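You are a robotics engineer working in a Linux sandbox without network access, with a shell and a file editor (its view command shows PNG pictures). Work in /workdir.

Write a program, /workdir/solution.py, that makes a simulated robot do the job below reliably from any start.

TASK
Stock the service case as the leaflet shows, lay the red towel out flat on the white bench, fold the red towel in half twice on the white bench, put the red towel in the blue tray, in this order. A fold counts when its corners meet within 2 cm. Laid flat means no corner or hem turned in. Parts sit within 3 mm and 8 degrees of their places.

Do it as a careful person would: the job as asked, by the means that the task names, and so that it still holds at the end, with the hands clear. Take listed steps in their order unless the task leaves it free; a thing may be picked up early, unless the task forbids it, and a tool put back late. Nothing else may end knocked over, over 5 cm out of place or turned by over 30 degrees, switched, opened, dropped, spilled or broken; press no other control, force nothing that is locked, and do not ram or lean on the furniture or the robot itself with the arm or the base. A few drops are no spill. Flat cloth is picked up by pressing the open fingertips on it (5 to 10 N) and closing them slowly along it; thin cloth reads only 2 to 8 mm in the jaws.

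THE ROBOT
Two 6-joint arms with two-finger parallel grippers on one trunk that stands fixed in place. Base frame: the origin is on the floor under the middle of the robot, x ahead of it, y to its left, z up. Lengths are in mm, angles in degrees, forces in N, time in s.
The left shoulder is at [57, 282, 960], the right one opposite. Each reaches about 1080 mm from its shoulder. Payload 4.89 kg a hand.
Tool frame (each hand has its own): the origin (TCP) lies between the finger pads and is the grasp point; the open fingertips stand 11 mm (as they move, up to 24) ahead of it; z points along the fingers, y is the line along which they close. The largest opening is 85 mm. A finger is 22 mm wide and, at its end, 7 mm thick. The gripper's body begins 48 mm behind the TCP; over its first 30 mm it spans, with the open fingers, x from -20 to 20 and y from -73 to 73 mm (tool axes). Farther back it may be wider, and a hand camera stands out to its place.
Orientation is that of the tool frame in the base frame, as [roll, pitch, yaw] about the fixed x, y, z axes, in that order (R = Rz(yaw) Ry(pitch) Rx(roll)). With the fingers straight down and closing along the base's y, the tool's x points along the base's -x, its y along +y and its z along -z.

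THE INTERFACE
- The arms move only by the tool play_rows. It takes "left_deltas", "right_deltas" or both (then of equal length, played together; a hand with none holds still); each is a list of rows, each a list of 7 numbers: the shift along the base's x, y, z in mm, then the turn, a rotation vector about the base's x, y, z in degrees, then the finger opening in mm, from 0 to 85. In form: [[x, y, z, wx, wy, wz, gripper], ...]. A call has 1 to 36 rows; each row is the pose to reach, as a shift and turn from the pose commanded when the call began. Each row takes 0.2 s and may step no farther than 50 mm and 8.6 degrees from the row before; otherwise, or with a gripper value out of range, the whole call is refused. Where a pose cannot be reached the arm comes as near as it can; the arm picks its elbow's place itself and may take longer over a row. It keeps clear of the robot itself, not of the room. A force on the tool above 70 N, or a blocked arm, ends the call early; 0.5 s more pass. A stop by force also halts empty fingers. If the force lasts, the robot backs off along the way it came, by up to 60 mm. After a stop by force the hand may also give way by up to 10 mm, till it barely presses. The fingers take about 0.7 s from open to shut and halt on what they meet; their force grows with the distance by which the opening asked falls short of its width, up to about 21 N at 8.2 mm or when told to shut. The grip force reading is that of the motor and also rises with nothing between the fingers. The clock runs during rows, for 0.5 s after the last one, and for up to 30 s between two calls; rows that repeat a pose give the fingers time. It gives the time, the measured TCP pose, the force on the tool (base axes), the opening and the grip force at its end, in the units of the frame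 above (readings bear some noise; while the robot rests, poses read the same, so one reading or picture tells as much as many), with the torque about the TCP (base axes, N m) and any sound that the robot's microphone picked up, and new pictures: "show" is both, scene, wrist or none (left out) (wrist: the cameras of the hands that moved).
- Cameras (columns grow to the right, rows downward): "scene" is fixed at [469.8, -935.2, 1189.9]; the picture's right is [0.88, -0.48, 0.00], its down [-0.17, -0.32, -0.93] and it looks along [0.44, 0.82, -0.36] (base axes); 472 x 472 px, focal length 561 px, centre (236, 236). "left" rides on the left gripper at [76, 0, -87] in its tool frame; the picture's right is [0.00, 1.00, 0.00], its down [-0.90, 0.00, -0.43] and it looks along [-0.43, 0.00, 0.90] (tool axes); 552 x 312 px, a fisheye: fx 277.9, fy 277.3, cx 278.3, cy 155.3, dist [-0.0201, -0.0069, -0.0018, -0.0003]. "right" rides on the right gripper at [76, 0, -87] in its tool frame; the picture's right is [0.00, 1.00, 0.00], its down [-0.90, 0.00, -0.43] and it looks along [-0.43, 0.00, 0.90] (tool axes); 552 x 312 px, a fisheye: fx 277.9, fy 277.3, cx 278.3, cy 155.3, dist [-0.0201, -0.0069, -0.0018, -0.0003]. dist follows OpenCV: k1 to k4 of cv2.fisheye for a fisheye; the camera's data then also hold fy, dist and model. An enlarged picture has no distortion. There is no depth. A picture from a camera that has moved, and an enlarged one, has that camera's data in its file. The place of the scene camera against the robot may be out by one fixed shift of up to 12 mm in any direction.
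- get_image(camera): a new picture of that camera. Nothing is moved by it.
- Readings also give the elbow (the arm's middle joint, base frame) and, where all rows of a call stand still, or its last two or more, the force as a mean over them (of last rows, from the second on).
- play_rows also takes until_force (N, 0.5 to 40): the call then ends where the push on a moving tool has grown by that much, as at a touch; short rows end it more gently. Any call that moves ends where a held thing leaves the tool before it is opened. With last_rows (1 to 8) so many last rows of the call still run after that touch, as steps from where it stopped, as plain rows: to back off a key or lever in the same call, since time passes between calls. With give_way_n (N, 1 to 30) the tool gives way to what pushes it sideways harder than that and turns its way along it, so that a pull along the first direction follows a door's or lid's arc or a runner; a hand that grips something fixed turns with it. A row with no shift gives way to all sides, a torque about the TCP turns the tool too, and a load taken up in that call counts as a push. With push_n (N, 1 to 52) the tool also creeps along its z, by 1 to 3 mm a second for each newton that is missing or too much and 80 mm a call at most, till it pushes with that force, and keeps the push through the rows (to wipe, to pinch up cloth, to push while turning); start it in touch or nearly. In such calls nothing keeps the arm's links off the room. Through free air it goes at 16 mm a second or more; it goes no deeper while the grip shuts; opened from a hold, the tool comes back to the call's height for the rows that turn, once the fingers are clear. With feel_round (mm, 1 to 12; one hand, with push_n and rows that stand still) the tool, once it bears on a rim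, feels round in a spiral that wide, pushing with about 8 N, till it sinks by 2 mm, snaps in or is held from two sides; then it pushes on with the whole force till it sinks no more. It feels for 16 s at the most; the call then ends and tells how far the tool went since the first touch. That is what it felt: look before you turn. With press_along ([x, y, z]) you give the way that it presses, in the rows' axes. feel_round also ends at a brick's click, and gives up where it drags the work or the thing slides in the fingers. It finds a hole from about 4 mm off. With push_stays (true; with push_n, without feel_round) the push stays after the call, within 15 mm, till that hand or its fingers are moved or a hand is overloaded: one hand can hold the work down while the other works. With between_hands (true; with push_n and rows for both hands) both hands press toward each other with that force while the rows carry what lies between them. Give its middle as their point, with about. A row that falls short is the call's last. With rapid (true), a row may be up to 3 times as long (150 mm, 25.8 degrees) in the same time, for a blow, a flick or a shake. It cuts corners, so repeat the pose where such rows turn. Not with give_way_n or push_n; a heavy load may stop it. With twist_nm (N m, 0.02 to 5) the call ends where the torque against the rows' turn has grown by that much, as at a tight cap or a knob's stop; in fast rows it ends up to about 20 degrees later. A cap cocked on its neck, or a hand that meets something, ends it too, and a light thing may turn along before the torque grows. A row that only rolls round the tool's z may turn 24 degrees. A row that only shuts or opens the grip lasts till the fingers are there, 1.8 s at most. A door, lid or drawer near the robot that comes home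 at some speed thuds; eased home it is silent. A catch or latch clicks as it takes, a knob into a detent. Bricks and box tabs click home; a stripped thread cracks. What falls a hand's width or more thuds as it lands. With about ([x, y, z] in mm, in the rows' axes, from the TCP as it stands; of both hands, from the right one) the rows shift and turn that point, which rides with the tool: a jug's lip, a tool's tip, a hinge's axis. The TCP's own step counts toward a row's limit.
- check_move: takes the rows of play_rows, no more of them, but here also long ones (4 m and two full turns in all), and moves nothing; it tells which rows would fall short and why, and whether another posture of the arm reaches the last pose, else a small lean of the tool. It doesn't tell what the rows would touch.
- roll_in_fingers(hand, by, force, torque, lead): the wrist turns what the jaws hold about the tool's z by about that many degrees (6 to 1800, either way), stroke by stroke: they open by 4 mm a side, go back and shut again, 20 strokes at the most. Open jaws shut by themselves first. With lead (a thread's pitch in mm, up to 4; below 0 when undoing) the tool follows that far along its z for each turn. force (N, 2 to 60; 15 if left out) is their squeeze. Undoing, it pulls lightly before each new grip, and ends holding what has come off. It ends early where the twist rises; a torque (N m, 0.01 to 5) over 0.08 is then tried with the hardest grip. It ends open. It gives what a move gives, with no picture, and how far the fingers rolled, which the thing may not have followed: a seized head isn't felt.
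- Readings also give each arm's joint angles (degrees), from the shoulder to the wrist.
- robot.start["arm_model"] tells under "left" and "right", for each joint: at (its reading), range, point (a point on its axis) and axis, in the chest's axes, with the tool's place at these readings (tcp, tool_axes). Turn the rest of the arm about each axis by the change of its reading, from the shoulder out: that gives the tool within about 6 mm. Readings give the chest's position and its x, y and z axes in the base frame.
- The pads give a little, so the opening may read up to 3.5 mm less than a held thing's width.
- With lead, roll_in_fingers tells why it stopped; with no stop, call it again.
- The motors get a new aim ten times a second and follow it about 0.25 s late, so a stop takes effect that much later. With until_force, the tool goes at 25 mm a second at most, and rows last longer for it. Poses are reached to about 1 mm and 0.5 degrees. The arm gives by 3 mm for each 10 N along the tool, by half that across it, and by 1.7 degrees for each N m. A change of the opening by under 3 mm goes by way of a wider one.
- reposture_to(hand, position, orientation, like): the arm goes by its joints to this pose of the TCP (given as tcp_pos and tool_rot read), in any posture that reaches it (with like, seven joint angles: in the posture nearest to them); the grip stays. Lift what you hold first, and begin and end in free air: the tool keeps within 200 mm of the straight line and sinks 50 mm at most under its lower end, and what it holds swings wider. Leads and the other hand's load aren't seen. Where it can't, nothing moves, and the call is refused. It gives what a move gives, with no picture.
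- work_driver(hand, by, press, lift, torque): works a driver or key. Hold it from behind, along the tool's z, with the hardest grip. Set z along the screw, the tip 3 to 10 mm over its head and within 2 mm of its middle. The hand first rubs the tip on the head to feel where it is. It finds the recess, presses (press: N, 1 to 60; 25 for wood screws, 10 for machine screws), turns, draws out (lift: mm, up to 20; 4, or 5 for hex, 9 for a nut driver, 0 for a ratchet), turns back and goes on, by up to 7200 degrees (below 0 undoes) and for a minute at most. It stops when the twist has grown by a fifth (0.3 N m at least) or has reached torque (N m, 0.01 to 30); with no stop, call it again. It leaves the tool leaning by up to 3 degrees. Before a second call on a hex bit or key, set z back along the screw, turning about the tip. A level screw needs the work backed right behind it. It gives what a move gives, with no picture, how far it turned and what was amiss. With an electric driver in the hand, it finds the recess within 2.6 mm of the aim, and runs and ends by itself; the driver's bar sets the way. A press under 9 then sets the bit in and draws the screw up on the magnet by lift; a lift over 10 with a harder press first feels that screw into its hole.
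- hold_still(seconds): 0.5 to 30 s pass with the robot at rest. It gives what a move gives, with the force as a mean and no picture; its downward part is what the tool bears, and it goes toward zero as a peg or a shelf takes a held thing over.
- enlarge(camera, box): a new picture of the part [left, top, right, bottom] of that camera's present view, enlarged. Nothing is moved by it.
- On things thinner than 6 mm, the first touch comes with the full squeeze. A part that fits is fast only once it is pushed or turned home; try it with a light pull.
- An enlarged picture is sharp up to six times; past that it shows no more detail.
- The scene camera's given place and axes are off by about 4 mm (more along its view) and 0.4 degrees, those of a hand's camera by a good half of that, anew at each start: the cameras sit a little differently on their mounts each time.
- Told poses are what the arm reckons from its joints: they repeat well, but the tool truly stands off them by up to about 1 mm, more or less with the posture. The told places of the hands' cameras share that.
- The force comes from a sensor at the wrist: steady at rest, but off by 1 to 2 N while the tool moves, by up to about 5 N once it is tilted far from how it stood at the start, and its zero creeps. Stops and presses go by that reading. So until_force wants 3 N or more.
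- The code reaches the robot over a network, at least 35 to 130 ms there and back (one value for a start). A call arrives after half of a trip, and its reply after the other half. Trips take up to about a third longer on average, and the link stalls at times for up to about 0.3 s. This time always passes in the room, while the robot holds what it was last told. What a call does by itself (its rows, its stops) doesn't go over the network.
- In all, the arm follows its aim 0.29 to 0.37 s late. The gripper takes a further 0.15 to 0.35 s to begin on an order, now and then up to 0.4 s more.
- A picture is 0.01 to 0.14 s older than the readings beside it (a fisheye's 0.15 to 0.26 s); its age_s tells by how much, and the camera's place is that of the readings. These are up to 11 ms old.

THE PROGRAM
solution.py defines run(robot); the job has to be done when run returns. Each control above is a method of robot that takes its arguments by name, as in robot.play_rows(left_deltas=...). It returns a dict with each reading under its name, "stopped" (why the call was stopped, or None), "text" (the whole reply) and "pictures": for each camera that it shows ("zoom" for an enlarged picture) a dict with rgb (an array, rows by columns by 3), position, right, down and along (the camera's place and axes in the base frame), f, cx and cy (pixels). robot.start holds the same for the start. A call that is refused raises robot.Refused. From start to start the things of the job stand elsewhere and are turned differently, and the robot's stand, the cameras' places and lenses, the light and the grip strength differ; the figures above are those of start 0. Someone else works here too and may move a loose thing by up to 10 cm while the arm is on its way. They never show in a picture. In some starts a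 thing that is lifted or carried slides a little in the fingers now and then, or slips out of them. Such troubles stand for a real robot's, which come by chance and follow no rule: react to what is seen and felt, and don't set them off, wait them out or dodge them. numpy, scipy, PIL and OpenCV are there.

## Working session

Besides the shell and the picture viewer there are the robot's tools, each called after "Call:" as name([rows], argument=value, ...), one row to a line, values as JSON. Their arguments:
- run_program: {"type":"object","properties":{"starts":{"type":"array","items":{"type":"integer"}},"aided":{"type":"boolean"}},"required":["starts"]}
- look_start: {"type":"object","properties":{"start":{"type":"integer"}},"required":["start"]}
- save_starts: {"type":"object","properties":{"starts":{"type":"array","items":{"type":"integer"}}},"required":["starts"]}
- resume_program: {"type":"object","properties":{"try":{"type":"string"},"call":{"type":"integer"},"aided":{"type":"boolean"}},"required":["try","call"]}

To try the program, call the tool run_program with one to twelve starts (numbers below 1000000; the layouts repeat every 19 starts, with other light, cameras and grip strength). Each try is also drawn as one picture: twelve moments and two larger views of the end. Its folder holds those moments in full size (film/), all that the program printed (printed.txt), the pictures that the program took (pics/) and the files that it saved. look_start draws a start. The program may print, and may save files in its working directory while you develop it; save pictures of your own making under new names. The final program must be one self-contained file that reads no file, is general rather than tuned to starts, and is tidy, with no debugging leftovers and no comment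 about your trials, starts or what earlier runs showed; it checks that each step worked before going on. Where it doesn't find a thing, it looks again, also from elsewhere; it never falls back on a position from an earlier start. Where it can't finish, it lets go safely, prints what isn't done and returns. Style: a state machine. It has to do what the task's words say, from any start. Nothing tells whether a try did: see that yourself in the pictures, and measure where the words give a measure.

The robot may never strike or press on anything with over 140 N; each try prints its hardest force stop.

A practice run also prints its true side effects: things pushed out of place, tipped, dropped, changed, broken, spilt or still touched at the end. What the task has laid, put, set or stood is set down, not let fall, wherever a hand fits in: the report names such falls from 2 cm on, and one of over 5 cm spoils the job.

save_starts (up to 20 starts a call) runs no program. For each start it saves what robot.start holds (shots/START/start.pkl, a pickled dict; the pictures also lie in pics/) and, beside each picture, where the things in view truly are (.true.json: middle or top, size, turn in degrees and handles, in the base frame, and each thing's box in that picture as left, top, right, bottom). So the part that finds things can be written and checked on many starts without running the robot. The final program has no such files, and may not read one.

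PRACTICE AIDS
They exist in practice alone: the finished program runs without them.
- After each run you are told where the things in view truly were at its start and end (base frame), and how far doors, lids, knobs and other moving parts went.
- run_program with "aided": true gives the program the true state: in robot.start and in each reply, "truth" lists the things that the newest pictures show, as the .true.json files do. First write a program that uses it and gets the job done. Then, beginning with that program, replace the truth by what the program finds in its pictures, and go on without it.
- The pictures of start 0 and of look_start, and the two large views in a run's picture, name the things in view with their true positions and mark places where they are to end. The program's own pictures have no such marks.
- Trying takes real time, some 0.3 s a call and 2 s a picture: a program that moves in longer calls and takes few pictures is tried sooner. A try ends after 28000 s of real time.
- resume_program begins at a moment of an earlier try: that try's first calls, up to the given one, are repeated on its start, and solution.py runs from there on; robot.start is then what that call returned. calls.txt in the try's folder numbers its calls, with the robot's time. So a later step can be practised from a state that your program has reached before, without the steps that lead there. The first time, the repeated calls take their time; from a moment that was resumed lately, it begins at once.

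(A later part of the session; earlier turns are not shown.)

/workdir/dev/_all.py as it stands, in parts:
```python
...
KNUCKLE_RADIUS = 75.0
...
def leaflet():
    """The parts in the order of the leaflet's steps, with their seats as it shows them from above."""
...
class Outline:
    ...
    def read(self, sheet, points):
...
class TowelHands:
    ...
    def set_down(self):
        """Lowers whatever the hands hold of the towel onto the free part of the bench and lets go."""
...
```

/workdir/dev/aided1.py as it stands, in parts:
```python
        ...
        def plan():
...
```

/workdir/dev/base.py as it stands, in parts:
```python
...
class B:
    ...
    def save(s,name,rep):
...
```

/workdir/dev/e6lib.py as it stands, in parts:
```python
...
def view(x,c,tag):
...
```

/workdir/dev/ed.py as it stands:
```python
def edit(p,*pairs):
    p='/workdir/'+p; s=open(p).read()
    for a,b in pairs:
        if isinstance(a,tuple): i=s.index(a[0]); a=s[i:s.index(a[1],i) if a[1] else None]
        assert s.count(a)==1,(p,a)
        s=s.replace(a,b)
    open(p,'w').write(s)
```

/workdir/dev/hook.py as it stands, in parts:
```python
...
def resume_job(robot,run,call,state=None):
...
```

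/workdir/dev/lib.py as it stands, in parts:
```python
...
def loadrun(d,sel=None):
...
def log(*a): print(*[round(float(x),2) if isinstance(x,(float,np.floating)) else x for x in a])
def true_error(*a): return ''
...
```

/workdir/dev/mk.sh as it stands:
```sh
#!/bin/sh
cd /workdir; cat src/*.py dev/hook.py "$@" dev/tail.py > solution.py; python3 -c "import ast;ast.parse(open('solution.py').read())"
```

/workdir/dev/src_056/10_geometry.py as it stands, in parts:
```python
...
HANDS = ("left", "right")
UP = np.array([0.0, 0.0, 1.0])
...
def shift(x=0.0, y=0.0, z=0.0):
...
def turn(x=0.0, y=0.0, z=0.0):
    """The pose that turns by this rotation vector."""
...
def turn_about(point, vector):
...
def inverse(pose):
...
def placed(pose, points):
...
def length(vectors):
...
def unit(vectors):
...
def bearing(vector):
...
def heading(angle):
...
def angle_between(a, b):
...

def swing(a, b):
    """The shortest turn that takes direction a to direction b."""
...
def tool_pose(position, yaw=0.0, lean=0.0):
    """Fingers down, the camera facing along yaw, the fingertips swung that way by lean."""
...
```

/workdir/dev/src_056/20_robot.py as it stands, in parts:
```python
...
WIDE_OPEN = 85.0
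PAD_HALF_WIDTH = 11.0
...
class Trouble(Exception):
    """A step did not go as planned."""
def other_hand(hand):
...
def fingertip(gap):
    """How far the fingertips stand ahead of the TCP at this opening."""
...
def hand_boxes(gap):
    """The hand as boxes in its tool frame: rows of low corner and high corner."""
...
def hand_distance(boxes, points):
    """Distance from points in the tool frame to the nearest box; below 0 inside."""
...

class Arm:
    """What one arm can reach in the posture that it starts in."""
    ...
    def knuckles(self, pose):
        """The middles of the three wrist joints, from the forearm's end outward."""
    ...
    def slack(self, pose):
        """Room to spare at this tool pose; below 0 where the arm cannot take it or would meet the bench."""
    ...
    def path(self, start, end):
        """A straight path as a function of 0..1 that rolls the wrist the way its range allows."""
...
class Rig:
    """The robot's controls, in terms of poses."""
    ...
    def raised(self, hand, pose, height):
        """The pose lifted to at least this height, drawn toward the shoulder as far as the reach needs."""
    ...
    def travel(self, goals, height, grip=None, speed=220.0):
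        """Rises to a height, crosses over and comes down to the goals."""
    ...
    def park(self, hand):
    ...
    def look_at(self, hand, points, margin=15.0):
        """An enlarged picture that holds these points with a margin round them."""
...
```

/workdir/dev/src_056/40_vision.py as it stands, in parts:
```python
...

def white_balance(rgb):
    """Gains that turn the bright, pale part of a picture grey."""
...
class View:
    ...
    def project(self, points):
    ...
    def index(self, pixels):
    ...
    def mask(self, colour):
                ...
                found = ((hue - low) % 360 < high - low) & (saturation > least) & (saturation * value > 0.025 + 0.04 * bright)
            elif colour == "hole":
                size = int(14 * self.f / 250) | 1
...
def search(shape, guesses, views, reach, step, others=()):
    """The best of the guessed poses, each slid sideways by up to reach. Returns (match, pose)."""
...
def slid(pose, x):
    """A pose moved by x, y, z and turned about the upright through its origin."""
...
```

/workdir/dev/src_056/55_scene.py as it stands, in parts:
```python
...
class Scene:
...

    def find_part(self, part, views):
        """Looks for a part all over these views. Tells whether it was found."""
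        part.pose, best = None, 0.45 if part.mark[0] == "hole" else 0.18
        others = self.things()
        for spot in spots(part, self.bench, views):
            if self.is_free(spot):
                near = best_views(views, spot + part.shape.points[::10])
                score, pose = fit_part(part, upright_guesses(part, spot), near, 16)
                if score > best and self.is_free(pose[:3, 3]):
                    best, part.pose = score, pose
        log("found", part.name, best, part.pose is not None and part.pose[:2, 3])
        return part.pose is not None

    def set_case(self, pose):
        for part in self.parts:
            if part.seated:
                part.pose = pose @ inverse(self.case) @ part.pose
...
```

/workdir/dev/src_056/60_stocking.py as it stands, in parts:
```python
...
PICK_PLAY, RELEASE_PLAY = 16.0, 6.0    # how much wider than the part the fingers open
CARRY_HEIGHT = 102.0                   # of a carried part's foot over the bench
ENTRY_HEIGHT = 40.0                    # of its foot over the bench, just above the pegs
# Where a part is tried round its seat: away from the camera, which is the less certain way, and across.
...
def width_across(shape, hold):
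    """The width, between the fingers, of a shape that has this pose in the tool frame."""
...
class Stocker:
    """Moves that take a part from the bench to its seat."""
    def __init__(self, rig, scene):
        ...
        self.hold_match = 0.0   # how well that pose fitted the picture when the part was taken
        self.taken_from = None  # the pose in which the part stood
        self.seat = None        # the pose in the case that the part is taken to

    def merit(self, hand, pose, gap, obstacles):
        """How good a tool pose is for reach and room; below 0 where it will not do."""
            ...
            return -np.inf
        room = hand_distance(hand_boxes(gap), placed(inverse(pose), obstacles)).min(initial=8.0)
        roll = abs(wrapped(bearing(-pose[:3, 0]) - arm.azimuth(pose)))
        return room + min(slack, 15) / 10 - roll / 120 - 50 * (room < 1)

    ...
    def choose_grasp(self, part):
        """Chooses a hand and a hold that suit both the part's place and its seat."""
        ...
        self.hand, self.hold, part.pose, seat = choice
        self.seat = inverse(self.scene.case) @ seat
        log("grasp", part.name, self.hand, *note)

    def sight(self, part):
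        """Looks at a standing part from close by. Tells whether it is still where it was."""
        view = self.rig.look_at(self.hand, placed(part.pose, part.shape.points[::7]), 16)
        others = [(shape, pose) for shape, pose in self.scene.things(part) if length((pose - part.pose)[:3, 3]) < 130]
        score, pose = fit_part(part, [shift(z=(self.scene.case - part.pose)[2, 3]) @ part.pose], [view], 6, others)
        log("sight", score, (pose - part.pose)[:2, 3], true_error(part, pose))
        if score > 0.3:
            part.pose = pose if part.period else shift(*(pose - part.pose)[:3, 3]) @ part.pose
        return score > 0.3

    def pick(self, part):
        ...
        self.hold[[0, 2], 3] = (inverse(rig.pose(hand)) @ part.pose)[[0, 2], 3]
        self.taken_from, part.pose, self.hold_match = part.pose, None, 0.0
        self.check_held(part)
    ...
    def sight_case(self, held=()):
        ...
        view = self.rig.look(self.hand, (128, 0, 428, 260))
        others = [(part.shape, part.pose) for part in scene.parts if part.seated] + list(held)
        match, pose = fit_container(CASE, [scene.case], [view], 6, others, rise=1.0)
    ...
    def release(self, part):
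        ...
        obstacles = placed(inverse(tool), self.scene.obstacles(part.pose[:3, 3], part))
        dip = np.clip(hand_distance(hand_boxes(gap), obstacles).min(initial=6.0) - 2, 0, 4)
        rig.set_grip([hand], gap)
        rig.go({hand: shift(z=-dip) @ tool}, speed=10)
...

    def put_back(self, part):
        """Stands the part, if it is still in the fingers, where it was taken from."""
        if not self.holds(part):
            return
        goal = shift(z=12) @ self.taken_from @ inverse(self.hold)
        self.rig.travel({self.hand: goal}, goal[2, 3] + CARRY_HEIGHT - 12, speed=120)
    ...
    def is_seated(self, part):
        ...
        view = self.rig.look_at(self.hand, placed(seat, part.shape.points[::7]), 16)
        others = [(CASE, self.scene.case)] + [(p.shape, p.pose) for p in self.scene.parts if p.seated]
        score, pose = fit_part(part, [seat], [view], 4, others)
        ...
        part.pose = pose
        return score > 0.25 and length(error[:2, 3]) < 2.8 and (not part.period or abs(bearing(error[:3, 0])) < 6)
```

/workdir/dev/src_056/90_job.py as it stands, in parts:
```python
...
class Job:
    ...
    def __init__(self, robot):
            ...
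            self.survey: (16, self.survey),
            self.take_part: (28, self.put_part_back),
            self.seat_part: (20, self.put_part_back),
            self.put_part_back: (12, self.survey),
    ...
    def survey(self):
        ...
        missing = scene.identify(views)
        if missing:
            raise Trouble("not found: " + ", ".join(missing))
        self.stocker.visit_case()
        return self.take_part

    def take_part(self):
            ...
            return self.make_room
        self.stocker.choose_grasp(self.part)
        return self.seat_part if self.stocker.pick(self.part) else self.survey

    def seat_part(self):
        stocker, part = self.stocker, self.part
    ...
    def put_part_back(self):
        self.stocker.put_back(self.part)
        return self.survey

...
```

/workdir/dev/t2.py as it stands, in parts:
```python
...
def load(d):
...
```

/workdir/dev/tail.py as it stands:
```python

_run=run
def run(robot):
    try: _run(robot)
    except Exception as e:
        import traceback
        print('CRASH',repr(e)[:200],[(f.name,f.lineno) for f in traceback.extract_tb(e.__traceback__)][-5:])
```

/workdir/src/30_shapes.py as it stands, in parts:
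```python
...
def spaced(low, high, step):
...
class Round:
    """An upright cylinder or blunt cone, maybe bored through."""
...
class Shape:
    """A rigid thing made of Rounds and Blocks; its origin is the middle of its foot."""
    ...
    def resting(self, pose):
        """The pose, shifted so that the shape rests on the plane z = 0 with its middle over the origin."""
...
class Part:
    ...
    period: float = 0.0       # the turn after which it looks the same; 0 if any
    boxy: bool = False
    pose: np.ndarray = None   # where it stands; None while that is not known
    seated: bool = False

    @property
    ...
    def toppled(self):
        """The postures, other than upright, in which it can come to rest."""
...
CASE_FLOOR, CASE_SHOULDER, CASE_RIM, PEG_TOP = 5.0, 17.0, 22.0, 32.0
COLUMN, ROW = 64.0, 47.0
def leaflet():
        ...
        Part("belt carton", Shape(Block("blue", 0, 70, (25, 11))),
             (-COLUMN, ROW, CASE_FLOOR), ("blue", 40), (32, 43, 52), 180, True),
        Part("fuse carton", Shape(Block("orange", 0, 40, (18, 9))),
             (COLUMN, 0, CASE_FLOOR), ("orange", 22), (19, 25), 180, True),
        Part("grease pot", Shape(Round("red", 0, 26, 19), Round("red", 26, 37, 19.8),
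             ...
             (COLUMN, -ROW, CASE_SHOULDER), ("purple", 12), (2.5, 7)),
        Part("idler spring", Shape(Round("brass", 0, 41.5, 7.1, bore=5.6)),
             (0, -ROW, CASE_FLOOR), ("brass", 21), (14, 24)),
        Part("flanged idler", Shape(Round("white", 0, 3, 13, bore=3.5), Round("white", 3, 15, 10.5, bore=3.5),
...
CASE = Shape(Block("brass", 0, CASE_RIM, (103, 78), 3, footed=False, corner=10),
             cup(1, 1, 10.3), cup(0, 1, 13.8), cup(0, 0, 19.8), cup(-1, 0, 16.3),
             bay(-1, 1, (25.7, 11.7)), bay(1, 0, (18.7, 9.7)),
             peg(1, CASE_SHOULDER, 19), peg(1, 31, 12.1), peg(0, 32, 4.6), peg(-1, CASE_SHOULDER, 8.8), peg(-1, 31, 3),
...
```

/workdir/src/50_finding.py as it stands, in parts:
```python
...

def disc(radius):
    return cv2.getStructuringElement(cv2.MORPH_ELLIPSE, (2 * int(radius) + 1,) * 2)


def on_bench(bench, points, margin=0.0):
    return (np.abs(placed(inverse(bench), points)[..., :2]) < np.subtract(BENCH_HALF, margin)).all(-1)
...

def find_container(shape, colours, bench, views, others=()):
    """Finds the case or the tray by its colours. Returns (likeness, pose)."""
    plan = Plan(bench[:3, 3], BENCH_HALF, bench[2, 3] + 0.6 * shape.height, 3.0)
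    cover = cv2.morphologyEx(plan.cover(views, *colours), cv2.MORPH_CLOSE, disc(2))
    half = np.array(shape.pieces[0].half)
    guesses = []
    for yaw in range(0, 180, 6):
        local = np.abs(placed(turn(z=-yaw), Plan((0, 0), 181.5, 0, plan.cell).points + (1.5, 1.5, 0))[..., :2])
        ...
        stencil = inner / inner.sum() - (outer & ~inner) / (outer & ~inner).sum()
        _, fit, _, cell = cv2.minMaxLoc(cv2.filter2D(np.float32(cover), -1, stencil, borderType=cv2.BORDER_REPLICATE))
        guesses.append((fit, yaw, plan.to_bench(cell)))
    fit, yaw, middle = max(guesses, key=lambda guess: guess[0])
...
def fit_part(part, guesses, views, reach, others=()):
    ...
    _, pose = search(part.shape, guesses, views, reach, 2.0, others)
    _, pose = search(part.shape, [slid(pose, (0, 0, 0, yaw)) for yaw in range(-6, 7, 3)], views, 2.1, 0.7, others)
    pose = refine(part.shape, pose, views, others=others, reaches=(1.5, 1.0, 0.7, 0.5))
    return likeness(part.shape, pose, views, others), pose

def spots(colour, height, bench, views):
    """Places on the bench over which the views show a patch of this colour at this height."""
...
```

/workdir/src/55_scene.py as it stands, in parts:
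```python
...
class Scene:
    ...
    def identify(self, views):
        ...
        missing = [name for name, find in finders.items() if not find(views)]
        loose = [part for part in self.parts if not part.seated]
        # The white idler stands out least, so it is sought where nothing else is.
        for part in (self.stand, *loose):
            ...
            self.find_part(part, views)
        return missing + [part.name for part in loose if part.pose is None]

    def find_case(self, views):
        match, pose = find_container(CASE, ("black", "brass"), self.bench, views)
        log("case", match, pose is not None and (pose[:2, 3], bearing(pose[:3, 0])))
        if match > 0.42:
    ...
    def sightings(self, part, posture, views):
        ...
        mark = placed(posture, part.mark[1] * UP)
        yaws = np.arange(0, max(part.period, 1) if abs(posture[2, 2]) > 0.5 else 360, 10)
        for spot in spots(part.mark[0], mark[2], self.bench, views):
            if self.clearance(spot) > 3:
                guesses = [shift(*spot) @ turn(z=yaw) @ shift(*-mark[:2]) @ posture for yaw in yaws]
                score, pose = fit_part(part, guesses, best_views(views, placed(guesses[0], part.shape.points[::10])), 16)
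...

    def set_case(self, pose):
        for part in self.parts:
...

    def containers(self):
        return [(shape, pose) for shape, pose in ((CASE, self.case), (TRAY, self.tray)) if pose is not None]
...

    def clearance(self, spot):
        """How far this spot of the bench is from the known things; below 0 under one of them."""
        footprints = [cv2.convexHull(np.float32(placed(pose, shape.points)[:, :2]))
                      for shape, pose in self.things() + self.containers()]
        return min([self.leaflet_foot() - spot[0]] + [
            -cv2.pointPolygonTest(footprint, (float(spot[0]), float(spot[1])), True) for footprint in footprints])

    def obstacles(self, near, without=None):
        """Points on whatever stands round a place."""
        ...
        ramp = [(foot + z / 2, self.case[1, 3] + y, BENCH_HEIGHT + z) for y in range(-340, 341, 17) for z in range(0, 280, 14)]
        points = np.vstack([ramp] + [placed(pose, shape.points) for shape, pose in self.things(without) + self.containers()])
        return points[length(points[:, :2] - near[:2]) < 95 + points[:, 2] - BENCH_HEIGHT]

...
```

View /workdir/v/m.png

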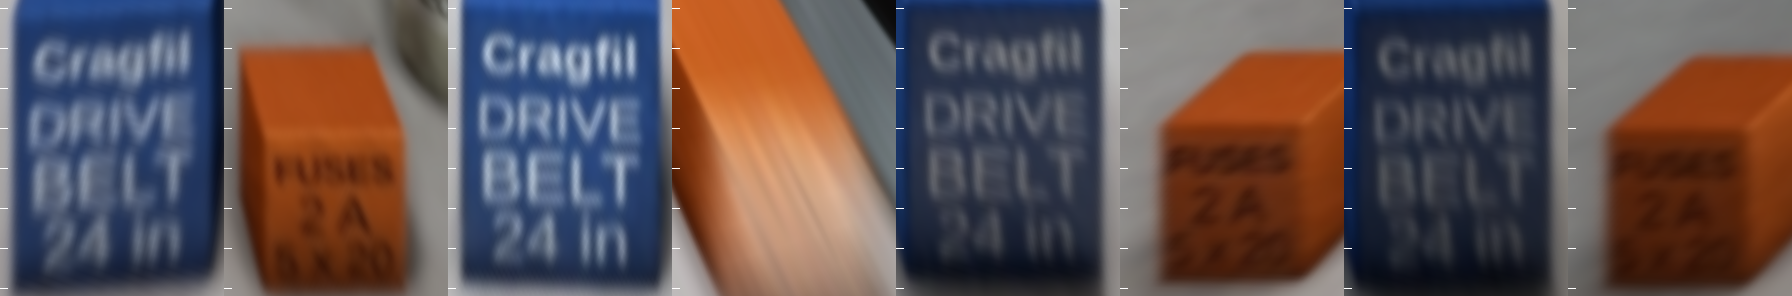

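```bash
cd /workdir && cat > /tmp/e.py <<'E'
exec(open('dev/ed.py').read())
edit('src/10_geometry.py',
("""def swing(a, b):""","""def is_upright(pose):
    return pose[2, 2] > 0.95


def swing(a, b):"""))
edit('src/20_robot.py',
("""class Arm:""","""def lowest_of_hand(pose, gap):
    return (hand_boxes(gap) * pose[2, :3]).min(1).sum(1).min() + pose[2, 3]


class Arm:"""))
edit('src/30_shapes.py',
("""    boxy: bool = False
    pose: np.ndarray = None   # where it stands; None while that is not known
    seated: bool = False
""","""    headline: tuple = ()      # the heights between which a carton's bold top line is printed
    pose: np.ndarray = None   # where it rests; None while that is not known
    doubtful: bool = False    # whether it may have toppled
    seated: bool = False

    @property
    def boxy(self):
        return bool(self.headline)
"""),
("(32, 43, 52), 180, True)","(32, 43, 52), 180, (54, 62))"),
("(19, 25), 180, True)","(19, 25), 180, (26, 32))"),
('''Shape(Round("brass", 0, 41.5, 7.1, bore=5.6)),
             (0, -ROW, CASE_FLOOR), ("brass", 21)''','''Shape(Round("coil", 0, 41.5, 7.1, bore=5.6)),
             (0, -ROW, CASE_FLOOR), ("coil", 21)'''))
edit('src/40_vision.py',
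("""            elif colour == "hole":""","""            elif colour == "coil":
                found = cv2.morphologyEx(np.uint8(self.mask("brass")), cv2.MORPH_CLOSE, disc(self.f / 120)) > 0
            elif colour == "hole":"""),
("""def white_balance(""","""def disc(radius):
    return cv2.getStructuringElement(cv2.MORPH_ELLIPSE, (2 * int(radius) + 1,) * 2)


def white_balance("""))
edit('src/50_finding.py',
(("def disc(","def on_bench"),""),
('''def find_container(shape, colours, bench, views, others=()):
    """Finds the case or the tray by its colours. Returns (likeness, pose)."""
''','''def find_container(shape, colours, bench, views, others=(), near=None):
    """Finds the case or the tray by its colours, anywhere or near a pose. Returns (likeness, pose)."""
'''),
("""    guesses = []
    for yaw in range(0, 180, 6):""","""    region = None if near is None else np.uint8(length(plan.points - near[:3, 3]) < 130)
    guesses = []
    for yaw in range(0, 180, 6):"""),
("""        _, fit, _, cell = cv2.minMaxLoc(cv2.filter2D(np.float32(cover), -1, stencil, borderType=cv2.BORDER_REPLICATE))
""","""        fits = cv2.filter2D(np.float32(cover), -1, stencil, borderType=cv2.BORDER_REPLICATE)
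        _, fit, _, cell = cv2.minMaxLoc(fits, region)
"""),
("""    _, pose = search(part.shape, [slid(pose, (0, 0, 0, yaw)) for yaw in range(-6, 7, 3)], views, 2.1, 0.7, others)
""","""    turned = [turn_about(placed(pose, part.shape.middle), yaw * UP) @ pose for yaw in range(-6, 7, 3)]
    _, pose = search(part.shape, turned, views, 2.1, 0.7, others)
"""),
("""def spots(""",'''def headline_ink(part, pose, views):
    """How much print there is where a carton in this pose has its bold line."""
    half = part.shape.pieces[0].half
    facings = [unit(placed(inverse(pose), view.pose[:3, 3]) - part.shape.middle)[1] for view in views]
    best = np.abs(facings).argmax()
    x, z = np.meshgrid(np.linspace(1.8 - half[0], half[0] - 1.8, 90), spaced(*part.headline, 0.5))
    face = placed(pose, np.dstack([x, np.full(x.shape, np.sign(facings[best]) * half[1]), z]))
    band = views[best].rgb[views[best].index(views[best].project(face))]
    return length(band.mean((0, 1)) - band[:, [0, -1]].mean((0, 1)))


def right_way_up(part, pose, views):
    """A carton's pose, turned end over end if its print says so."""
    other = pose @ turn_about(part.shape.middle, (0, 180, 0))
    log("ink", headline_ink(part, pose, views), headline_ink(part, other, views))
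    return max(pose, other, key=lambda each: headline_ink(part, each, views))


def resting_guesses(part, posture, spot):
    """Poses in this posture, turned all the ways about a spot."""
    yaws = np.arange(0, max(part.period, 1) if abs(posture[2, 2]) > 0.5 else 360, 10)
    return [shift(*spot) @ turn(z=yaw) @ posture for yaw in yaws]


def spots('''))
edit('src/55_scene.py',
("""        match, pose = find_container(CASE, ("black", "brass"), self.bench, views)
""","""        match, pose = find_container(CASE, ("black", "brass"), self.bench, views, self.stock(), self.case)
"""),
("""        yaws = np.arange(0, max(part.period, 1) if abs(posture[2, 2]) > 0.5 else 360, 10)
""",""),
("""[shift(*spot) @ turn(z=yaw) @ shift(*-mark[:2]) @ posture for yaw in yaws]""","""resting_guesses(part, shift(*-mark[:2]) @ posture, spot)"""),
("""    def set_case(""",'''    def find_part(self, part, views):
        """Looks for a part all over these views: standing, and lying too unless it is seen clearly."""
        best = 0.45 if part.mark[0] == "hole" else 0.18
        clearly = best / 2 + 0.33
        pose = None
        for posture in (np.eye(4), *part.toppled()):
            for score, sighted in self.sightings(part, posture, views):
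                if score > best:
                    best, pose = score, sighted
            if is_upright(posture) and best > clearly:
                break
        part.pose = pose
        part.doubtful |= pose is None or not is_upright(pose)
        log("found", part.name, best, pose is not None and (placed(pose, part.shape.middle), round(pose[2, 2])))

    def set_case('''),
("""    def containers(self):""",'''    def stock(self):
        return [(part.shape, part.pose) for part in self.parts if part.seated]

    def containers(self):'''),
('''    def clearance(self, spot):''','''    def clearance(self, spot, without=None):'''),
("in self.things() + self.containers()]\n        return min","in self.things(without) + self.containers()]\n        return min"),
('''    def obstacles(self, near, without=None):''','''    def free_spots(self, without):
        """The roomiest places on the near part of the bench."""
        places = [spot for spot in Plan((self.edge + 190, self.bench[1, 3]), np.array([100, 480]), self.case[2, 3], 60).points.reshape(-1, 3)]
        return sorted(places, key=lambda spot: -min(self.clearance(spot, without), length(spot[:2] - self.towel) - 190, 110))[:5]

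    def obstacles(self, near, without=None, reach=95):'''),
("< 95 + points[:, 2]","< reach + points[:, 2]"),
("""        loose = [part for part in self.parts if not part.seated]
""","""        if missing:
            return missing
        loose = [part for part in self.parts if not part.seated]
"""),
("return missing + [part.name","return [part.name"))
edit('src/60_stocking.py',
("""        self.taken_from = None  # the pose in which the part stood
""","""        self.berth = None       # the pose in which the part can be set down on the bench
"""),
("""        self.seat = inverse(self.scene.case) @ seat
""","""        self.seat, self.berth = inverse(self.scene.case) @ seat, part.pose
"""),
("""    def sight(self, part):
        \"\"\"Looks at a standing part""",'''    def inspect(self, part):
        """Looks at a part from several sides to see how it rests. Tells whether it is there."""
        rig, scene, middle = self.rig, self.scene, placed(part.pose, part.shape.middle)
        hand = self.hand = "left" if middle[1] > 0 else "right"
        rig.park(other_hand(hand))
        views = []
        for yaw in (-105, 0, 105):
            goal = rig.raised(hand, tool_pose(middle[:2] - 70 * heading(yaw), yaw, 10), CLEAR_HEIGHT)
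            if scene.room(goal, WIDE_OPEN) > 8:
                rig.travel({hand: goal}, CLEAR_HEIGHT, WIDE_OPEN)
                views.append(rig.look_at(hand, middle, part.shape.height / 2 + 35))
        spot, others = np.append(middle[:2], scene.case[2, 3]), scene.things(part)
        fits = [fit_part(part, resting_guesses(part, posture, spot), views, 20, others) for posture in (np.eye(4), *part.toppled())]
        score, pose = max(fits, key=lambda fit: fit[0])
        part.pose = right_way_up(part, pose, views) if part.boxy else pose
        log("inspect", part.name, np.array([fit[0] for fit in fits]) * 100, true_error(part, part.pose))
        return score > SEEN

    def turning_grasps(self, part):
        """Yields a cost, a tool pose on a toppled part, and the posture in which that hold can set it down.

        The hand leans along the part and leans the other way to set it down, which tips it by a quarter turn
        toward upright. Where there is no room to lean, it is first laid elsewhere.
        """
        shape, middle = part.shape, placed(part.pose, part.shape.middle)
        if part.pose[2, 2] > -0.5:
            bearings = [bearing(part.pose[:3, 2])]
        else:
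            bearings = bearing(part.pose[:3, 0]) + np.arange(0, 360, 180 if part.boxy else 60)
        for rising, lean, facing in itertools.product(bearings, (0, 30, 35, 40), (180, 0)):
            frame = shift(*middle[:2], self.scene.case[2, 3]) @ turn(z=rising)
            slant = np.radians(lean if facing or not lean else 90 - lean)
            height, onward = (2 + PAD_HALF_WIDTH * np.sin(angle) + 8 * np.cos(angle) for angle in (slant, np.pi / 2 - slant))
            points = placed(inverse(frame) @ part.pose, shape.points)
            pads = (max(onward + 1 + points[:, 0].min(), 0) * bool(lean), 0, max(height, points[:, 2].max() / 2))
            grasp = tool_pose(pads, facing, np.degrees(slant if facing else -slant)) @ shift(z=8 - fingertip(np.ptp(points[:, 1])))
            yield (40 - lean) / 10 + 12 * (not lean), frame @ grasp, shape.resting(turn(y=-90 * bool(lean)) @ inverse(frame) @ part.pose)

    def choose_turning_grasp(self, part):
        """Chooses a hand, a hold and a free place with which a toppled part comes nearer to standing."""
        scene, best = self.scene, -np.inf
        round_part = scene.obstacles(part.pose[:3, 3], part, 250)
        places = [(spot, scene.obstacles(spot, part, 250)[::3]) for spot in scene.free_spots(part)]
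        for (cost, tool, posture), hand in itertools.product(self.turning_grasps(part), HANDS):
            hold = inverse(tool) @ part.pose
            gap = width_across(part.shape, hold) + PICK_PLAY
            pick = self.merit(hand, tool, gap, round_part) - cost
            for (spot, obstacles), yaw in itertools.product(places, (60, 90, 120, -60, -90, -120)):
                if pick + 9.5 > best:
                    berth = shift(*spot) @ turn(z=yaw) @ posture
                    total = pick + self.merit(hand, berth @ inverse(hold), gap, obstacles)
                    if total > best:
                        best, self.hand, self.hold, self.berth = total, hand, hold, berth
                        note = cost, pick, yaw, spot, angle_between(tool[:3, 2], -UP)
        if best < -30:
            raise Trouble(f"no way to stand the {part.name} up")
        log("turning", part.name, self.hand, best, *note)

    def sight(self, part):
        """Looks at a resting part'''),
("""        score, pose = fit_part(part, [shift(z=(self.scene.case - part.pose)[2, 3]) @ part.pose], [view], 6, others)
""","""        rise = self.scene.case[2, 3] - placed(part.pose, part.shape.points)[:, 2].min()
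        score, pose = fit_part(part, [shift(z=rise) @ part.pose], [view], 6, others)
"""),
("""        if score > 0.3:
            part.pose = pose if part.period else shift(*(pose - part.pose)[:3, 3]) @ part.pose
        return score > 0.3
""","""        if score > SEEN:
            part.pose = pose if part.period or not is_upright(pose) else shift(*(pose - part.pose)[:3, 3]) @ part.pose
        return score > SEEN
"""),
("""ENTRY_HEIGHT = 40.0 ""","""SEEN = 0.24                            # the least likeness of a part that is seen from close by
ENTRY_HEIGHT = 40.0 """),
("self.taken_from, part.pose, self.hold_match = part.pose, None, 0.0","part.pose, part.doubtful, self.hold_match = None, True, 0.0"),
("[(part.shape, part.pose) for part in scene.parts if part.seated] + list(held)","scene.stock() + list(held)"),
("[(p.shape, p.pose) for p in self.scene.parts if p.seated]","self.scene.stock()"),
("score > 0.25 and","score > SEEN and"),
("""        dip = np.clip(hand_distance(hand_boxes(gap), obstacles).min(initial=6.0) - 2, 0, 4)
""","""        over_bench = lowest_of_hand(tool, gap) - self.scene.case[2, 3]
        dip = np.clip(hand_distance(hand_boxes(gap), obstacles).min(initial=over_bench) - 2, 0, 4)
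"""),
('''    def put_back(self, part):
        """Stands the part, if it is still in the fingers, where it was taken from."""
''','''    def set_down(self, part):
        """Sets the part, if it is still in the fingers, down on the bench."""
'''),
("self.taken_from @","self.berth @"))
edit('src/90_job.py',
("""            self.seat_part: (20""","""            self.inspect_part: (20, self.survey),
            self.stand_part_up: (14, self.put_part_back),
            self.seat_part: (20"""),
("self.take_part: (28,","self.take_part: (40,"),
("""        self.stocker.choose_grasp(self.part)
""","""        if self.part.doubtful:
            return self.inspect_part
        self.stocker.choose_grasp(self.part)
"""),
("""    def seat_part(self):""","""    def inspect_part(self):
        if not self.stocker.inspect(self.part):
            return self.survey
        self.part.doubtful = not is_upright(self.part.pose)
        return self.stand_part_up if self.part.doubtful else self.take_part

    def stand_part_up(self):
        self.stocker.choose_turning_grasp(self.part)
        if not self.stocker.pick(self.part):
            return self.survey
        self.stocker.set_down(self.part)
        return self.inspect_part

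    def seat_part(self):"""),
("""        self.stocker.put_back(self.part)
        return self.survey""","""        self.stocker.set_down(self.part)
        return self.survey"""),
("self.stocker.put_back(self.part)","self.stocker.set_down(self.part)"))
E
python3 /tmp/e.py; cat > dev/t21.py <<'E'
exec(open('dev/lib.py').read())
import time
st=pickle.load(open('shots/3/start.pkl','rb'))
class R: start=st
rig=Rig(R); L=log; log=lambda *a:0
sc,S=survey('057_start3'); sc.rig=rig; sc.identify(S); K=Stocker(rig,sc)
for p in sc.parts: p.pose=None
for k in (0,7,8):
  p=sc.parts[k]
  for xy in ((630,-520),(640,-150),(760,-300),(900,-100)):
    out=[]
    for yaw in range(0,360,30):
        p.pose=shift(*xy,740)@turn(z=yaw)@p.toppled()[0]
        try:
            K.choose_turning_grasp(p); a=p.pose@inverse(K.hold); b=K.berth@inverse(K.hold); arm=rig.arm[K.hand]
            at,_,_=arm.path(shift(z=102)@a,shift(z=102)@b)
            out.append('%s%2.0f k%3.0f s%3.0f'%(K.hand[0],angle_between(a[:3,2],-UP),min(arm.knuckles(q)[:,2].min() for q in(a,b))-815,min(arm.slack(at(s)) for s in np.linspace(0,1,20))))
        except Trouble: out.append('   none      ')
    print(k,xy,'|'.join(out))
  p.pose=None
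E
time python3 dev/t21.py
```

```text
0 (630, -520) r50 k106 s 99|r50 k106 s 99|r50 k106 s 72|r40 k128 s 32|r40 k 90 s 32|r40 k 74 s 32|r40 k 80 s 32|r40 k110 s 32|r50 k106 s 60|r50 k106 s 76|r50 k106 s 91|r50 k106 s 99
0 (640, -150) r50 k106 s 49|r50 k106 s 36|r50 k106 s 71|r50 k106 s 77|l40 k 79 s 57|l40 k 74 s 57|r40 k 75 s 32|r40 k 77 s 32|l50 k102 s 23|r40 k132 s 32|r50 k106 s 84|r50 k106 s 99
0 (760, -300) r 0 k193 s193|r40 k132 s 16|r50 k106 s 38|l50 k 58 s 33|l40 k 78 s 54|r40 k 82 s 32|r40 k 74 s 32|r40 k 84 s 32|r40 k116 s 32|r50 k106 s 63|r50 k106 s 86|r35 k114 s 16
0 (900, -100) r 0 k193 s  6|r 0 k193 s  6|r 0 k193 s  6|l50 k 82 s 15|r40 k127 s 26|l40 k 74 s 57|r40 k 75 s 32|r40 k 76 s 32|r40 k 96 s 32|r40 k132 s 32|r 0 k193 s  6|r 0 k193 s  6
7 (630, -520) r50 k106 s 99|r50 k106 s 99|r50 k106 s 72|r40 k112 s 33|r40 k 90 s 33|r40 k 74 s 33|r40 k 80 s 33|r40 k110 s 33|r50 k106 s 60|r50 k106 s 76|r50 k106 s 91|r50 k106 s 99
7 (640, -150) r50 k106 s 49|r50 k106 s 36|r50 k106 s 71|r50 k106 s 77|l40 k 80 s 17|l40 k 74 s 17|r40 k 75 s 33|r40 k 77 s 33|l50 k 82 s 23|r40 k112 s 33|r50 k106 s 84|r50 k106 s 99
7 (760, -300) r 0 k193 s193|r40 k112 s 16|r50 k106 s 38|l50 k 58 s 33|l40 k 78 s 17|r40 k 82 s 33|r40 k 74 s 33|r40 k 84 s 33|r40 k112 s 33|r50 k106 s 63|r50 k106 s 86|r35 k 94 s 17
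7 (900, -100) r 0 k193 s  6|r 0 k193 s  6|r 0 k193 s  6|l50 k 82 s 15|l40 k 85 s 17|l40 k 74 s 17|r40 k 75 s 33|r40 k 76 s 33|r40 k 96 s 33|r40 k112 s 33|r 0 k193 s  6|r 0 k193 s  6
8 (630, -520) r50 k103 s 92|r50 k103 s 99|r50 k103 s 72|r40 k107 s 40|r40 k 90 s 40|r40 k 74 s 40|r40 k 80 s 40|r40 k107 s 40|r50 k103 s 61|r50 k103 s 76|r50 k103 s 91|r50 k103 s 97
8 (640, -150) r50 k103 s 42|r50 k103 s 29|r50 k103 s 65|r50 k103 s 78|l40 k 79 s 18|l40 k 73 s 18|r40 k 75 s 40|r40 k 77 s 40|l50 k 77 s 20|r40 k107 s 40|r50 k103 s 85|r50 k103 s 99
8 (760, -300) r 0 k195 s192|r35 k 89 s 23|r50 k103 s 33|l50 k 58 s 38|l40 k 77 s 18|r40 k 82 s 40|r40 k 73 s 40|r40 k 84 s 40|r40 k107 s 40|r50 k103 s 64|r50 k103 s 82|r35 k 89 s 23
8 (900, -100) r 0 k195 s  6|r 0 k195 s  6|r 0 k195 s  6|l50 k 77 s 18|l40 k 85 s 18|l40 k 74 s 18|r40 k 75 s 40|r40 k 76 s 40|r40 k 96 s 40|r40 k107 s 40|r 0 k195 s  6|r 0 k195 s  6
real	0m39.749s
user	0m39.703s
sys	0m0.491s
```

```bash
cd /workdir && cat > /tmp/e.py <<'E'
exec(open('dev/ed.py').read())
edit('src/60_stocking.py',
("""obstacles)).min(initial=8.0)
        roll""","""obstacles)).min(initial=8.0)
        room = (length(obstacles[:, None] - arm.knuckles(pose)) - KNUCKLE_RADIUS).min(initial=room)
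        roll"""))
E
python3 /tmp/e.py; cat > dev/fallen.py <<'E'

def run(robot):
    t=robot.start['time']
    name,call,gone=min([(259,'057_start0',225,['flanged idler']),(228,'057_start1',197,['flanged idler','fuse carton']),(244,'057_start2',225,[]),(244,'057_start3',222,[])],key=lambda r:abs(r[0]-t)+(r[1][-1]!=WHICH))[1:]
    job,state=resume_job(robot,name,call)
    job.scene.parts=[p for p in job.scene.parts if p.name not in gone]
    for p in job.scene.parts: p.doubtful=True
    job.rules[job.make_room]=(0,None)
    job.run(job.survey)
E
echo "WHICH='3'" > /tmp/w.py; dev/mk.sh /tmp/w.py dev/fallen.py
```

```text
(no output)
```

Call:
resume_program(try="057_start3", call=222, aided=true)

```text
start 3: the program ran to its end; ended at 1357 s after 632 calls; force stops 0; side effects: none; picture: runs/058_start3/film.png
truly, at the start (base frame, mm): service case middle [913.0, -366.0, 756.0], turned -88.0 degrees; belt carton middle [662.0, -255.0, 775.0], turned -160.0 degrees; rod oil bottle middle [759.0, -505.0, 778.0], turned -152.0 degrees; swab tube middle [774.0, -167.0, 781.0], turned -131.0 degrees; spare feed motor middle [687.0, -145.0, 769.0], turned 1.0 degrees; grease pot middle [765.0, -386.0, 758.0], turned -159.0 degrees; fuse carton middle [858.0, -544.0, 760.0], turned -18.0 degrees; flanged idler middle [640.0, -134.0, 749.0], turned 87.0 degrees; idler spring middle [771.0, -453.0, 761.0], turned -4.0 degrees; small tape roll middle [689.0, -341.0, 749.0], turned -131.0 degrees; red towel middle [745.0, 343.0, 759.0], its own corners [[707.0, 375.0, 741.0], [697.0, 231.0, 741.0], [747.0, 250.0, 771.0], [821.0, 461.0, 741.0]], 30% lying open; white bench top [945.0, -50.0, 740.0], turned -90.0 degrees; blue tray top [1066.0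, 171.0, 744.0], turned -103.0 degrees; spring stand middle [655.0, -475.0, 749.0], turned 0.0 degrees
truly, at the end (base frame, mm): service case middle [913.0, -366.0, 756.0], turned -88.0 degrees; belt carton middle [958.0, -300.0, 780.0], turned 92.0 degrees; rod oil bottle middle [961.0, -364.0, 783.0], turned 177.0 degrees; swab tube middle [962.0, -428.0, 786.0], turned 29.0 degrees; spare feed motor middle [697.0, -142.0, 769.0], turned 14.0 degrees; grease pot middle [806.0, -351.0, 760.0], turned 169.0 degrees; fuse carton middle [915.0, -430.0, 765.0], turned -88.0 degrees; flanged idler middle [665.0, -232.0, 752.0], turned -93.0 degrees; idler spring middle [772.0, -412.0, 747.0], turned -20.0 degrees; small tape roll middle [704.0, -390.0, 749.0], turned -142.0 degrees; red towel middle [745.0, 343.0, 759.0], its own corners [[707.0, 375.0, 741.0], [697.0, 231.0, 741.0], [747.0, 250.0, 771.0], [821.0, 461.0, 741.0]], 30% lying open; white bench top [945.0, -50.0, 740.0], turned -90.0 degrees; blue tray top [1066.0, 171.0, 744.0], turned -103.0 degrees; spring stand middle [655.0, -475.0, 749.0], turned 0.0 degrees
stand_part_up: no way to stand the grease pot up
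stand_part_up: no way to stand the grease pot up
stand_part_up: no way to stand the grease pot up
stand_part_up: no way to stand the grease pot up
stand_part_up: no way to stand the grease pot up
stand_part_up: no way to stand the grease pot up
stand_part_up: no way to stand the grease pot up
stand_part_up: no way to stand the grease pot up
stand_part_up: no way to stand the grease pot up
Not done: stocking the service case; laying the towel out flat; the first fold; the second fold; putting the towel in the tray; sliding the tray back to its place
```

```bash
cd /workdir; grep -E "found|inspect |turning|TROUBLE|ink|seated|sight|hold" runs/058*/log.txt | cut -c1-170 | awk '!/hold/ || /tilt [89][0-9]/' | head -90
```

```text
258.9 v24 found spring stand 0.67 (array([ 655.8, -476.2,  748.5]), 1)
258.9 v24 found swab tube 0.56 (array([ 781. , -221.9,  749.8]), 0)
258.9 v24 found rod oil bottle 0.61 (array([ 733.3, -483.1,  752.9]), 0)
258.9 v24 found belt carton 0.53 (array([ 616.4, -254.1,  765. ]), 0)
258.9 v24 found fuse carton 0.59 (array([ 894.1, -601.1,  760. ]), 1)
258.9 v24 found grease pot 0.35 (array([ 806.2, -351.6,  759.7]), 0)
258.9 v24 found spare feed motor 0.8 (array([ 697.9, -142.6,  769. ]), 1)
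258.9 v24 found small tape roll 0.66 (array([ 703.5, -390.3,  749.5]), 1)
258.9 v24 found idler spring 0.38 (array([ 772.6, -412.4,  746.9]), 0)
258.9 v24 found flanged idler 0.48 (array([ 664.9, -233.1,  752.9]), 0)
308.4 v28 inspect swab tube [ 6.8 64.9] E[ 0.4  0.5 -0.2] tilt 90.0/89.0 yaw 0
308.4 v28 turning swab tube right 16.62 1.0 7.67 120 [749.8   7.9 740. ] 30.0
312.9 v29 sight 0.69 [-0.2 -0.3] E[ 0.4  0.3 -0.2] tilt 90.0/89.0 yaw 0
317.4 v30 sight 0.58 [0.1 0.1] E[ 0.6  0.3 -0.2] tilt 90.0/89.0 yaw 0
319.4 v31 hold 0.88 E[-0.2  0.2 -0.2] tilt 89.6/89.0 yaw 0 H[ 2.8 -0.3 19.8]
353.7 v34 inspect swab tube [61.8  8.3] E[-0.3 -0.5 -0. ] tilt 0.0/0.0 yaw -0
363.5 v35 sight 0.71 [ 0.3 -1. ] E[-0.  -1.6 -0. ] tilt 0.0/0.0 yaw -0
368.4 v36 sight 0.61 [0.3 0.6] E[ 0.3 -1.  -0. ] tilt 0.0/0.0 yaw -0
390.3 v43 seated swab tube 0.82 [-0.5  0.3] -6.02 E[-0.3 -1.5 -0.8] tilt 0.0/0.0 yaw -0
404.2 v46 inspect rod oil bottle [ 3.8 52.7] E[-0.8 -0.1 -1. ] tilt 90.0/90.0 yaw -0
404.2 v46 turning rod oil bottle right 17.92 0.0 8.95 120 [809.8 -52.1 739.2] 40.0
414.3 v47 sight 0.72 [ 0.  -2.2] E[-0.8 -2.3 -1. ] tilt 90.0/90.0 yaw -0
416.7 v48 sight 0.5 [ 1.8 -1. ] E[ 0.8 -3.3 -1. ] tilt 90.0/90.0 yaw -0
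418.5 v49 hold 0.62 E[ 1.1 -3.9 -0.6] tilt 90.2/90.0 yaw -0 H[ 2.6  0.2 15. ]
446.4 v52 inspect rod oil bottle [53.5  0. ] E[ 0.2 -0.7 -0.8] tilt 0.0/0.0 yaw -0
452.3 v53 sight 0.76 [ 0.2 -0.1] E[ 0.4 -0.8 -0.8] tilt 0.0/0.0 yaw -0
457.1 v54 sight 0.64 [ 0.8 -0.1] E[ 1.2 -0.9 -0.8] tilt 0.0/0.0 yaw -0
478.6 v61 seated rod oil bottle 0.72 [0.7 0. ] -0.02 E[-0.9 -1.5 -0.8] tilt 0.0/0.0 yaw -0
492.2 v64 ink 14.08 13.75
492.2 v64 inspect belt carton [20.8 60.3 17.8 22.8] E[ 0.2 -1.1 -0.8] tilt 90.0/90.0 yaw -3
492.2 v64 turning belt carton right 18.44 0.0 9.47 120 [809.8 -52.1 739.2] 40.0
500.8 v65 sight 0.97 [0.9 0.5] E[ 1.1 -0.7 -0.8] tilt 90.0/90.0 yaw -2
505.5 v66 sight 0.88 [0.2 1.6] E[ 1.4 -0.1 -0.8] tilt 90.0/90.0 yaw -1
507.3 v67 hold 0.9 E[ 1.7 -0.6 -0.5] tilt 90.5/90.0 yaw 82 H[ 0.1  0.9 13.9]
535.4 v70 ink 35.43 72.76
535.4 v70 inspect belt carton [62.3 19.   8.7 64.2] E[ 0.6 -0.9 -0.8] tilt 0.0/0.0 yaw -0
542.0 v71 sight 0.73 [ 0.2 -0. ] E[ 0.8 -0.9 -0.8] tilt 0.0/0.0 yaw 0
546.7 v72 sight 0.72 [-0.2  0.2] E[ 0.7 -0.7 -0.8] tilt 0.0/0.0 yaw 0
567.5 v79 seated belt carton 0.78 [-0.1 -0.2] -0.02 E[ 0.6 -1.3 -0.2] tilt 0.0/0.0 yaw -0
582.0 v82 ink 10.64 23.07
582.0 v82 inspect fuse carton [33.3 67.6 15.9 36.2] E[-1.  -0.1 -0.2] tilt 90.0/90.0 yaw -14
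582.0 v82 turning fuse carton right 2.32 16.0 -6.88 60 [689.8   7.9 739.8] 0.0
592.2 v83 sight 0.86 [ 0.5 -0.9] E[-0.5 -1.  -0.2] tilt 90.0/90.0 yaw -14
596.9 v84 sight 0.56 [ 0.3 -0.3] E[-0.3 -1.3 -0.2] tilt 90.0/90.0 yaw -14
598.6 v85 hold 0.88 E[ 0.5 -1.5 -0.3] tilt 90.5/90.0 yaw -82 H[ 1.1  0.2 15.8]
634.0 v88 ink 12.02 22.28
634.0 v88 inspect fuse carton [34.6 70.8 19.4 35.4] E[ 0.3  0.  -0.2] tilt 90.0/90.0 yaw -15
634.0 v88 turning fuse carton left 18.09 0.0 8.93 -60 [ 869.8 -112.1  739.8] 50.0
641.4 v89 sight 0.88 [-0.8 -0.1] E[-0.3 -0.2 -0.2] tilt 90.0/90.0 yaw -15
644.1 v90 sight 0.86 [0.1 0.1] E[-0.1 -0.1 -0.2] tilt 90.0/90.0 yaw -15
646.0 v91 hold 0.8 E[-0.4 -0.  -0.2] tilt 90.0/90.0 yaw -14 H[ 0.1 -0.3 15.7]
680.8 v94 ink 18.06 28.42
680.8 v94 inspect fuse carton [73.6 40.8 15.3 74.4] E[ 0.4 -1.4 -0.2] tilt 0.0/0.0 yaw -1
687.5 v95 sight 0.81 [0.4 0.2] E[ 0.8 -1.2 -0.2] tilt 0.0/0.0 yaw -2
691.9 v96 sight 0.78 [ 0.3 -0. ] E[ 1.1 -1.2 -0.2] tilt 0.0/0.0 yaw -0
712.8 v103 seated fuse carton 0.94 [-0.1 -0.4] 0.3 E[-0.2 -0.6 -0.4] tilt 0.0/0.0 yaw -0
727.1 v106 inspect grease pot [ 6.1 35.4 18.1] E[-0.2 -1.1 -0.7] tilt 90.0/88.0 yaw 69
727.1 v106 TROUBLE no way to stand the grease pot up
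746.3 v130 found spring stand 0.7 (array([ 655.3, -475.7,  748.5]), 1)
746.3 v130 found grease pot 0.56 (array([ 806.1, -351.9,  759.7]), 0)
746.3 v130 found spare feed motor 0.64 (array([ 697.8, -142.2,  769. ]), 1)
746.3 v130 found small tape roll 0.7 (array([ 703.8, -390.4,  749.5]), 1)
746.3 v130 found idler spring 0.64 (array([ 995.5, -397.3,  746.9]), 0)
746.3 v130 found flanged idler 0.67 (array([ 665.7, -233.4,  752.9]), 0)
796.0 v134 inspect grease pot [ 9.3 47.8 17.8] E[-0.1 -0.4 -0.7] tilt 90.0/88.0 yaw 69
796.0 v134 TROUBLE no way to stand the grease pot up
815.2 v158 found spring stand 0.66 (array([ 655.1, -475.6,  748.5]), 1)
815.2 v158 found grease pot 0.43 (array([ 806.2, -351.6,  759.7]), 0)
815.2 v158 found spare feed motor 0.52 (array([ 697.6, -142.4,  769. ]), 1)
815.2 v158 found small tape roll 0.69 (array([ 703.7, -390.3,  749.5]), 1)
815.2 v158 found idler spring 0.38 (array([ 772.3, -412.6,  746.9]), 0)
815.2 v158 found flanged idler 0.64 (array([ 665.2, -233.3,  752.9]), 0)
864.7 v162 inspect grease pot [ 5.3 38.2 17. ] E[-0.3 -0.8 -0.7] tilt 90.0/88.0 yaw 68
864.7 v162 TROUBLE no way to stand the grease pot up
883.9 v186 found spring stand 0.71 (array([ 655.3, -475.7,  748.5]), 1)
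883.9 v186 found grease pot 0.39 (array([ 806.2, -351.6,  759.7]), 0)
883.9 v186 found spare feed motor 0.81 (array([ 697.8, -142.3,  769. ]), 1)
883.9 v186 found small tape roll 0.67 (array([ 703.9, -390.3,  749.5]), 1)
883.9 v186 found idler spring 0.35 (array([ 772.2, -413. ,  746.9]), 0)
883.9 v186 found flanged idler 0.59 (array([ 665.5, -233. ,  752.9]), 0)
933.4 v190 inspect grease pot [ 8.1 37.1 17.2] E[-0.2 -0.7 -0.7] tilt 90.0/88.0 yaw 68
933.4 v190 TROUBLE no way to stand the grease pot up
952.7 v214 found spring stand 0.66 (array([ 655.4, -475.9,  748.5]), 1)
952.7 v214 found grease pot 0.57 (array([ 806.1, -351.8,  759.7]), 0)
952.7 v214 found spare feed motor 0.64 (array([ 698. , -142.5,  769. ]), 1)
952.7 v214 found small tape roll 0.72 (array([ 703.8, -390.5,  749.5]), 1)
952.7 v214 found idler spring 0.59 (array([ 995.6, -397.2,  746.9]), 0)
952.7 v214 found flanged idler 0.61 (array([ 666.1, -232.9,  752.9]), 0)
1002.5 v218 inspect grease pot [ 5.3 40.  17.7] E[-0.2 -1.1 -0.4] tilt 90.0/88.0 yaw 68
1002.5 v218 TROUBLE no way to stand the grease pot up
```

```bash
cd /workdir && cat > /tmp/a.py <<'E'
exec(open('dev/lib.py').read())
log=lambda *a:0
P=leaflet(); ims=[]; out=[]
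for k,n,xy in ((2,61,(616,-254)),(2,67,(810,-52)),(3,79,(894,-601)),(3,85,(690,8)),(3,91,(870,-112))):
    p=P[k]; V=loadrun('runs/058_start3',lambda m:n<=m['n']<n+3)
    fits=[fit_part(p,resting_guesses(p,po,(*xy,739.5)),V,8) for po in (np.eye(4),*p.toppled()[:2])]
    s,pose=max(fits,key=lambda f:f[0]); b=p.shape.pieces[0]; row=[]
    out.append((k,n,pose))
    for v in V:
        f=unit(placed(inverse(pose),v.pose[:3,3])-p.shape.middle)[1]; side=np.sign(f)
        x,z=np.meshgrid(np.arange(-28,28,.3),np.arange(72,-2,-.3))
        px=np.float32(v.project(placed(pose,np.dstack([-side*x,0*x+side*b.half[1],z]))))
        im=np.uint8(np.clip(cv2.remap(v.rgb,px,None,cv2.INTER_LINEAR),0,255)); cv2.putText(im,'%.2f'%f,(0,12),0,.5,(255,255,0)); row.append(im)
    ims.append(np.vstack(row))
pickle.dump(out,open('/tmp/ink.pkl','wb'))
Image.fromarray(np.hstack(ims)).save('v/m.png')
E
python3 /tmp/a.py
```

```text
(no output)
```

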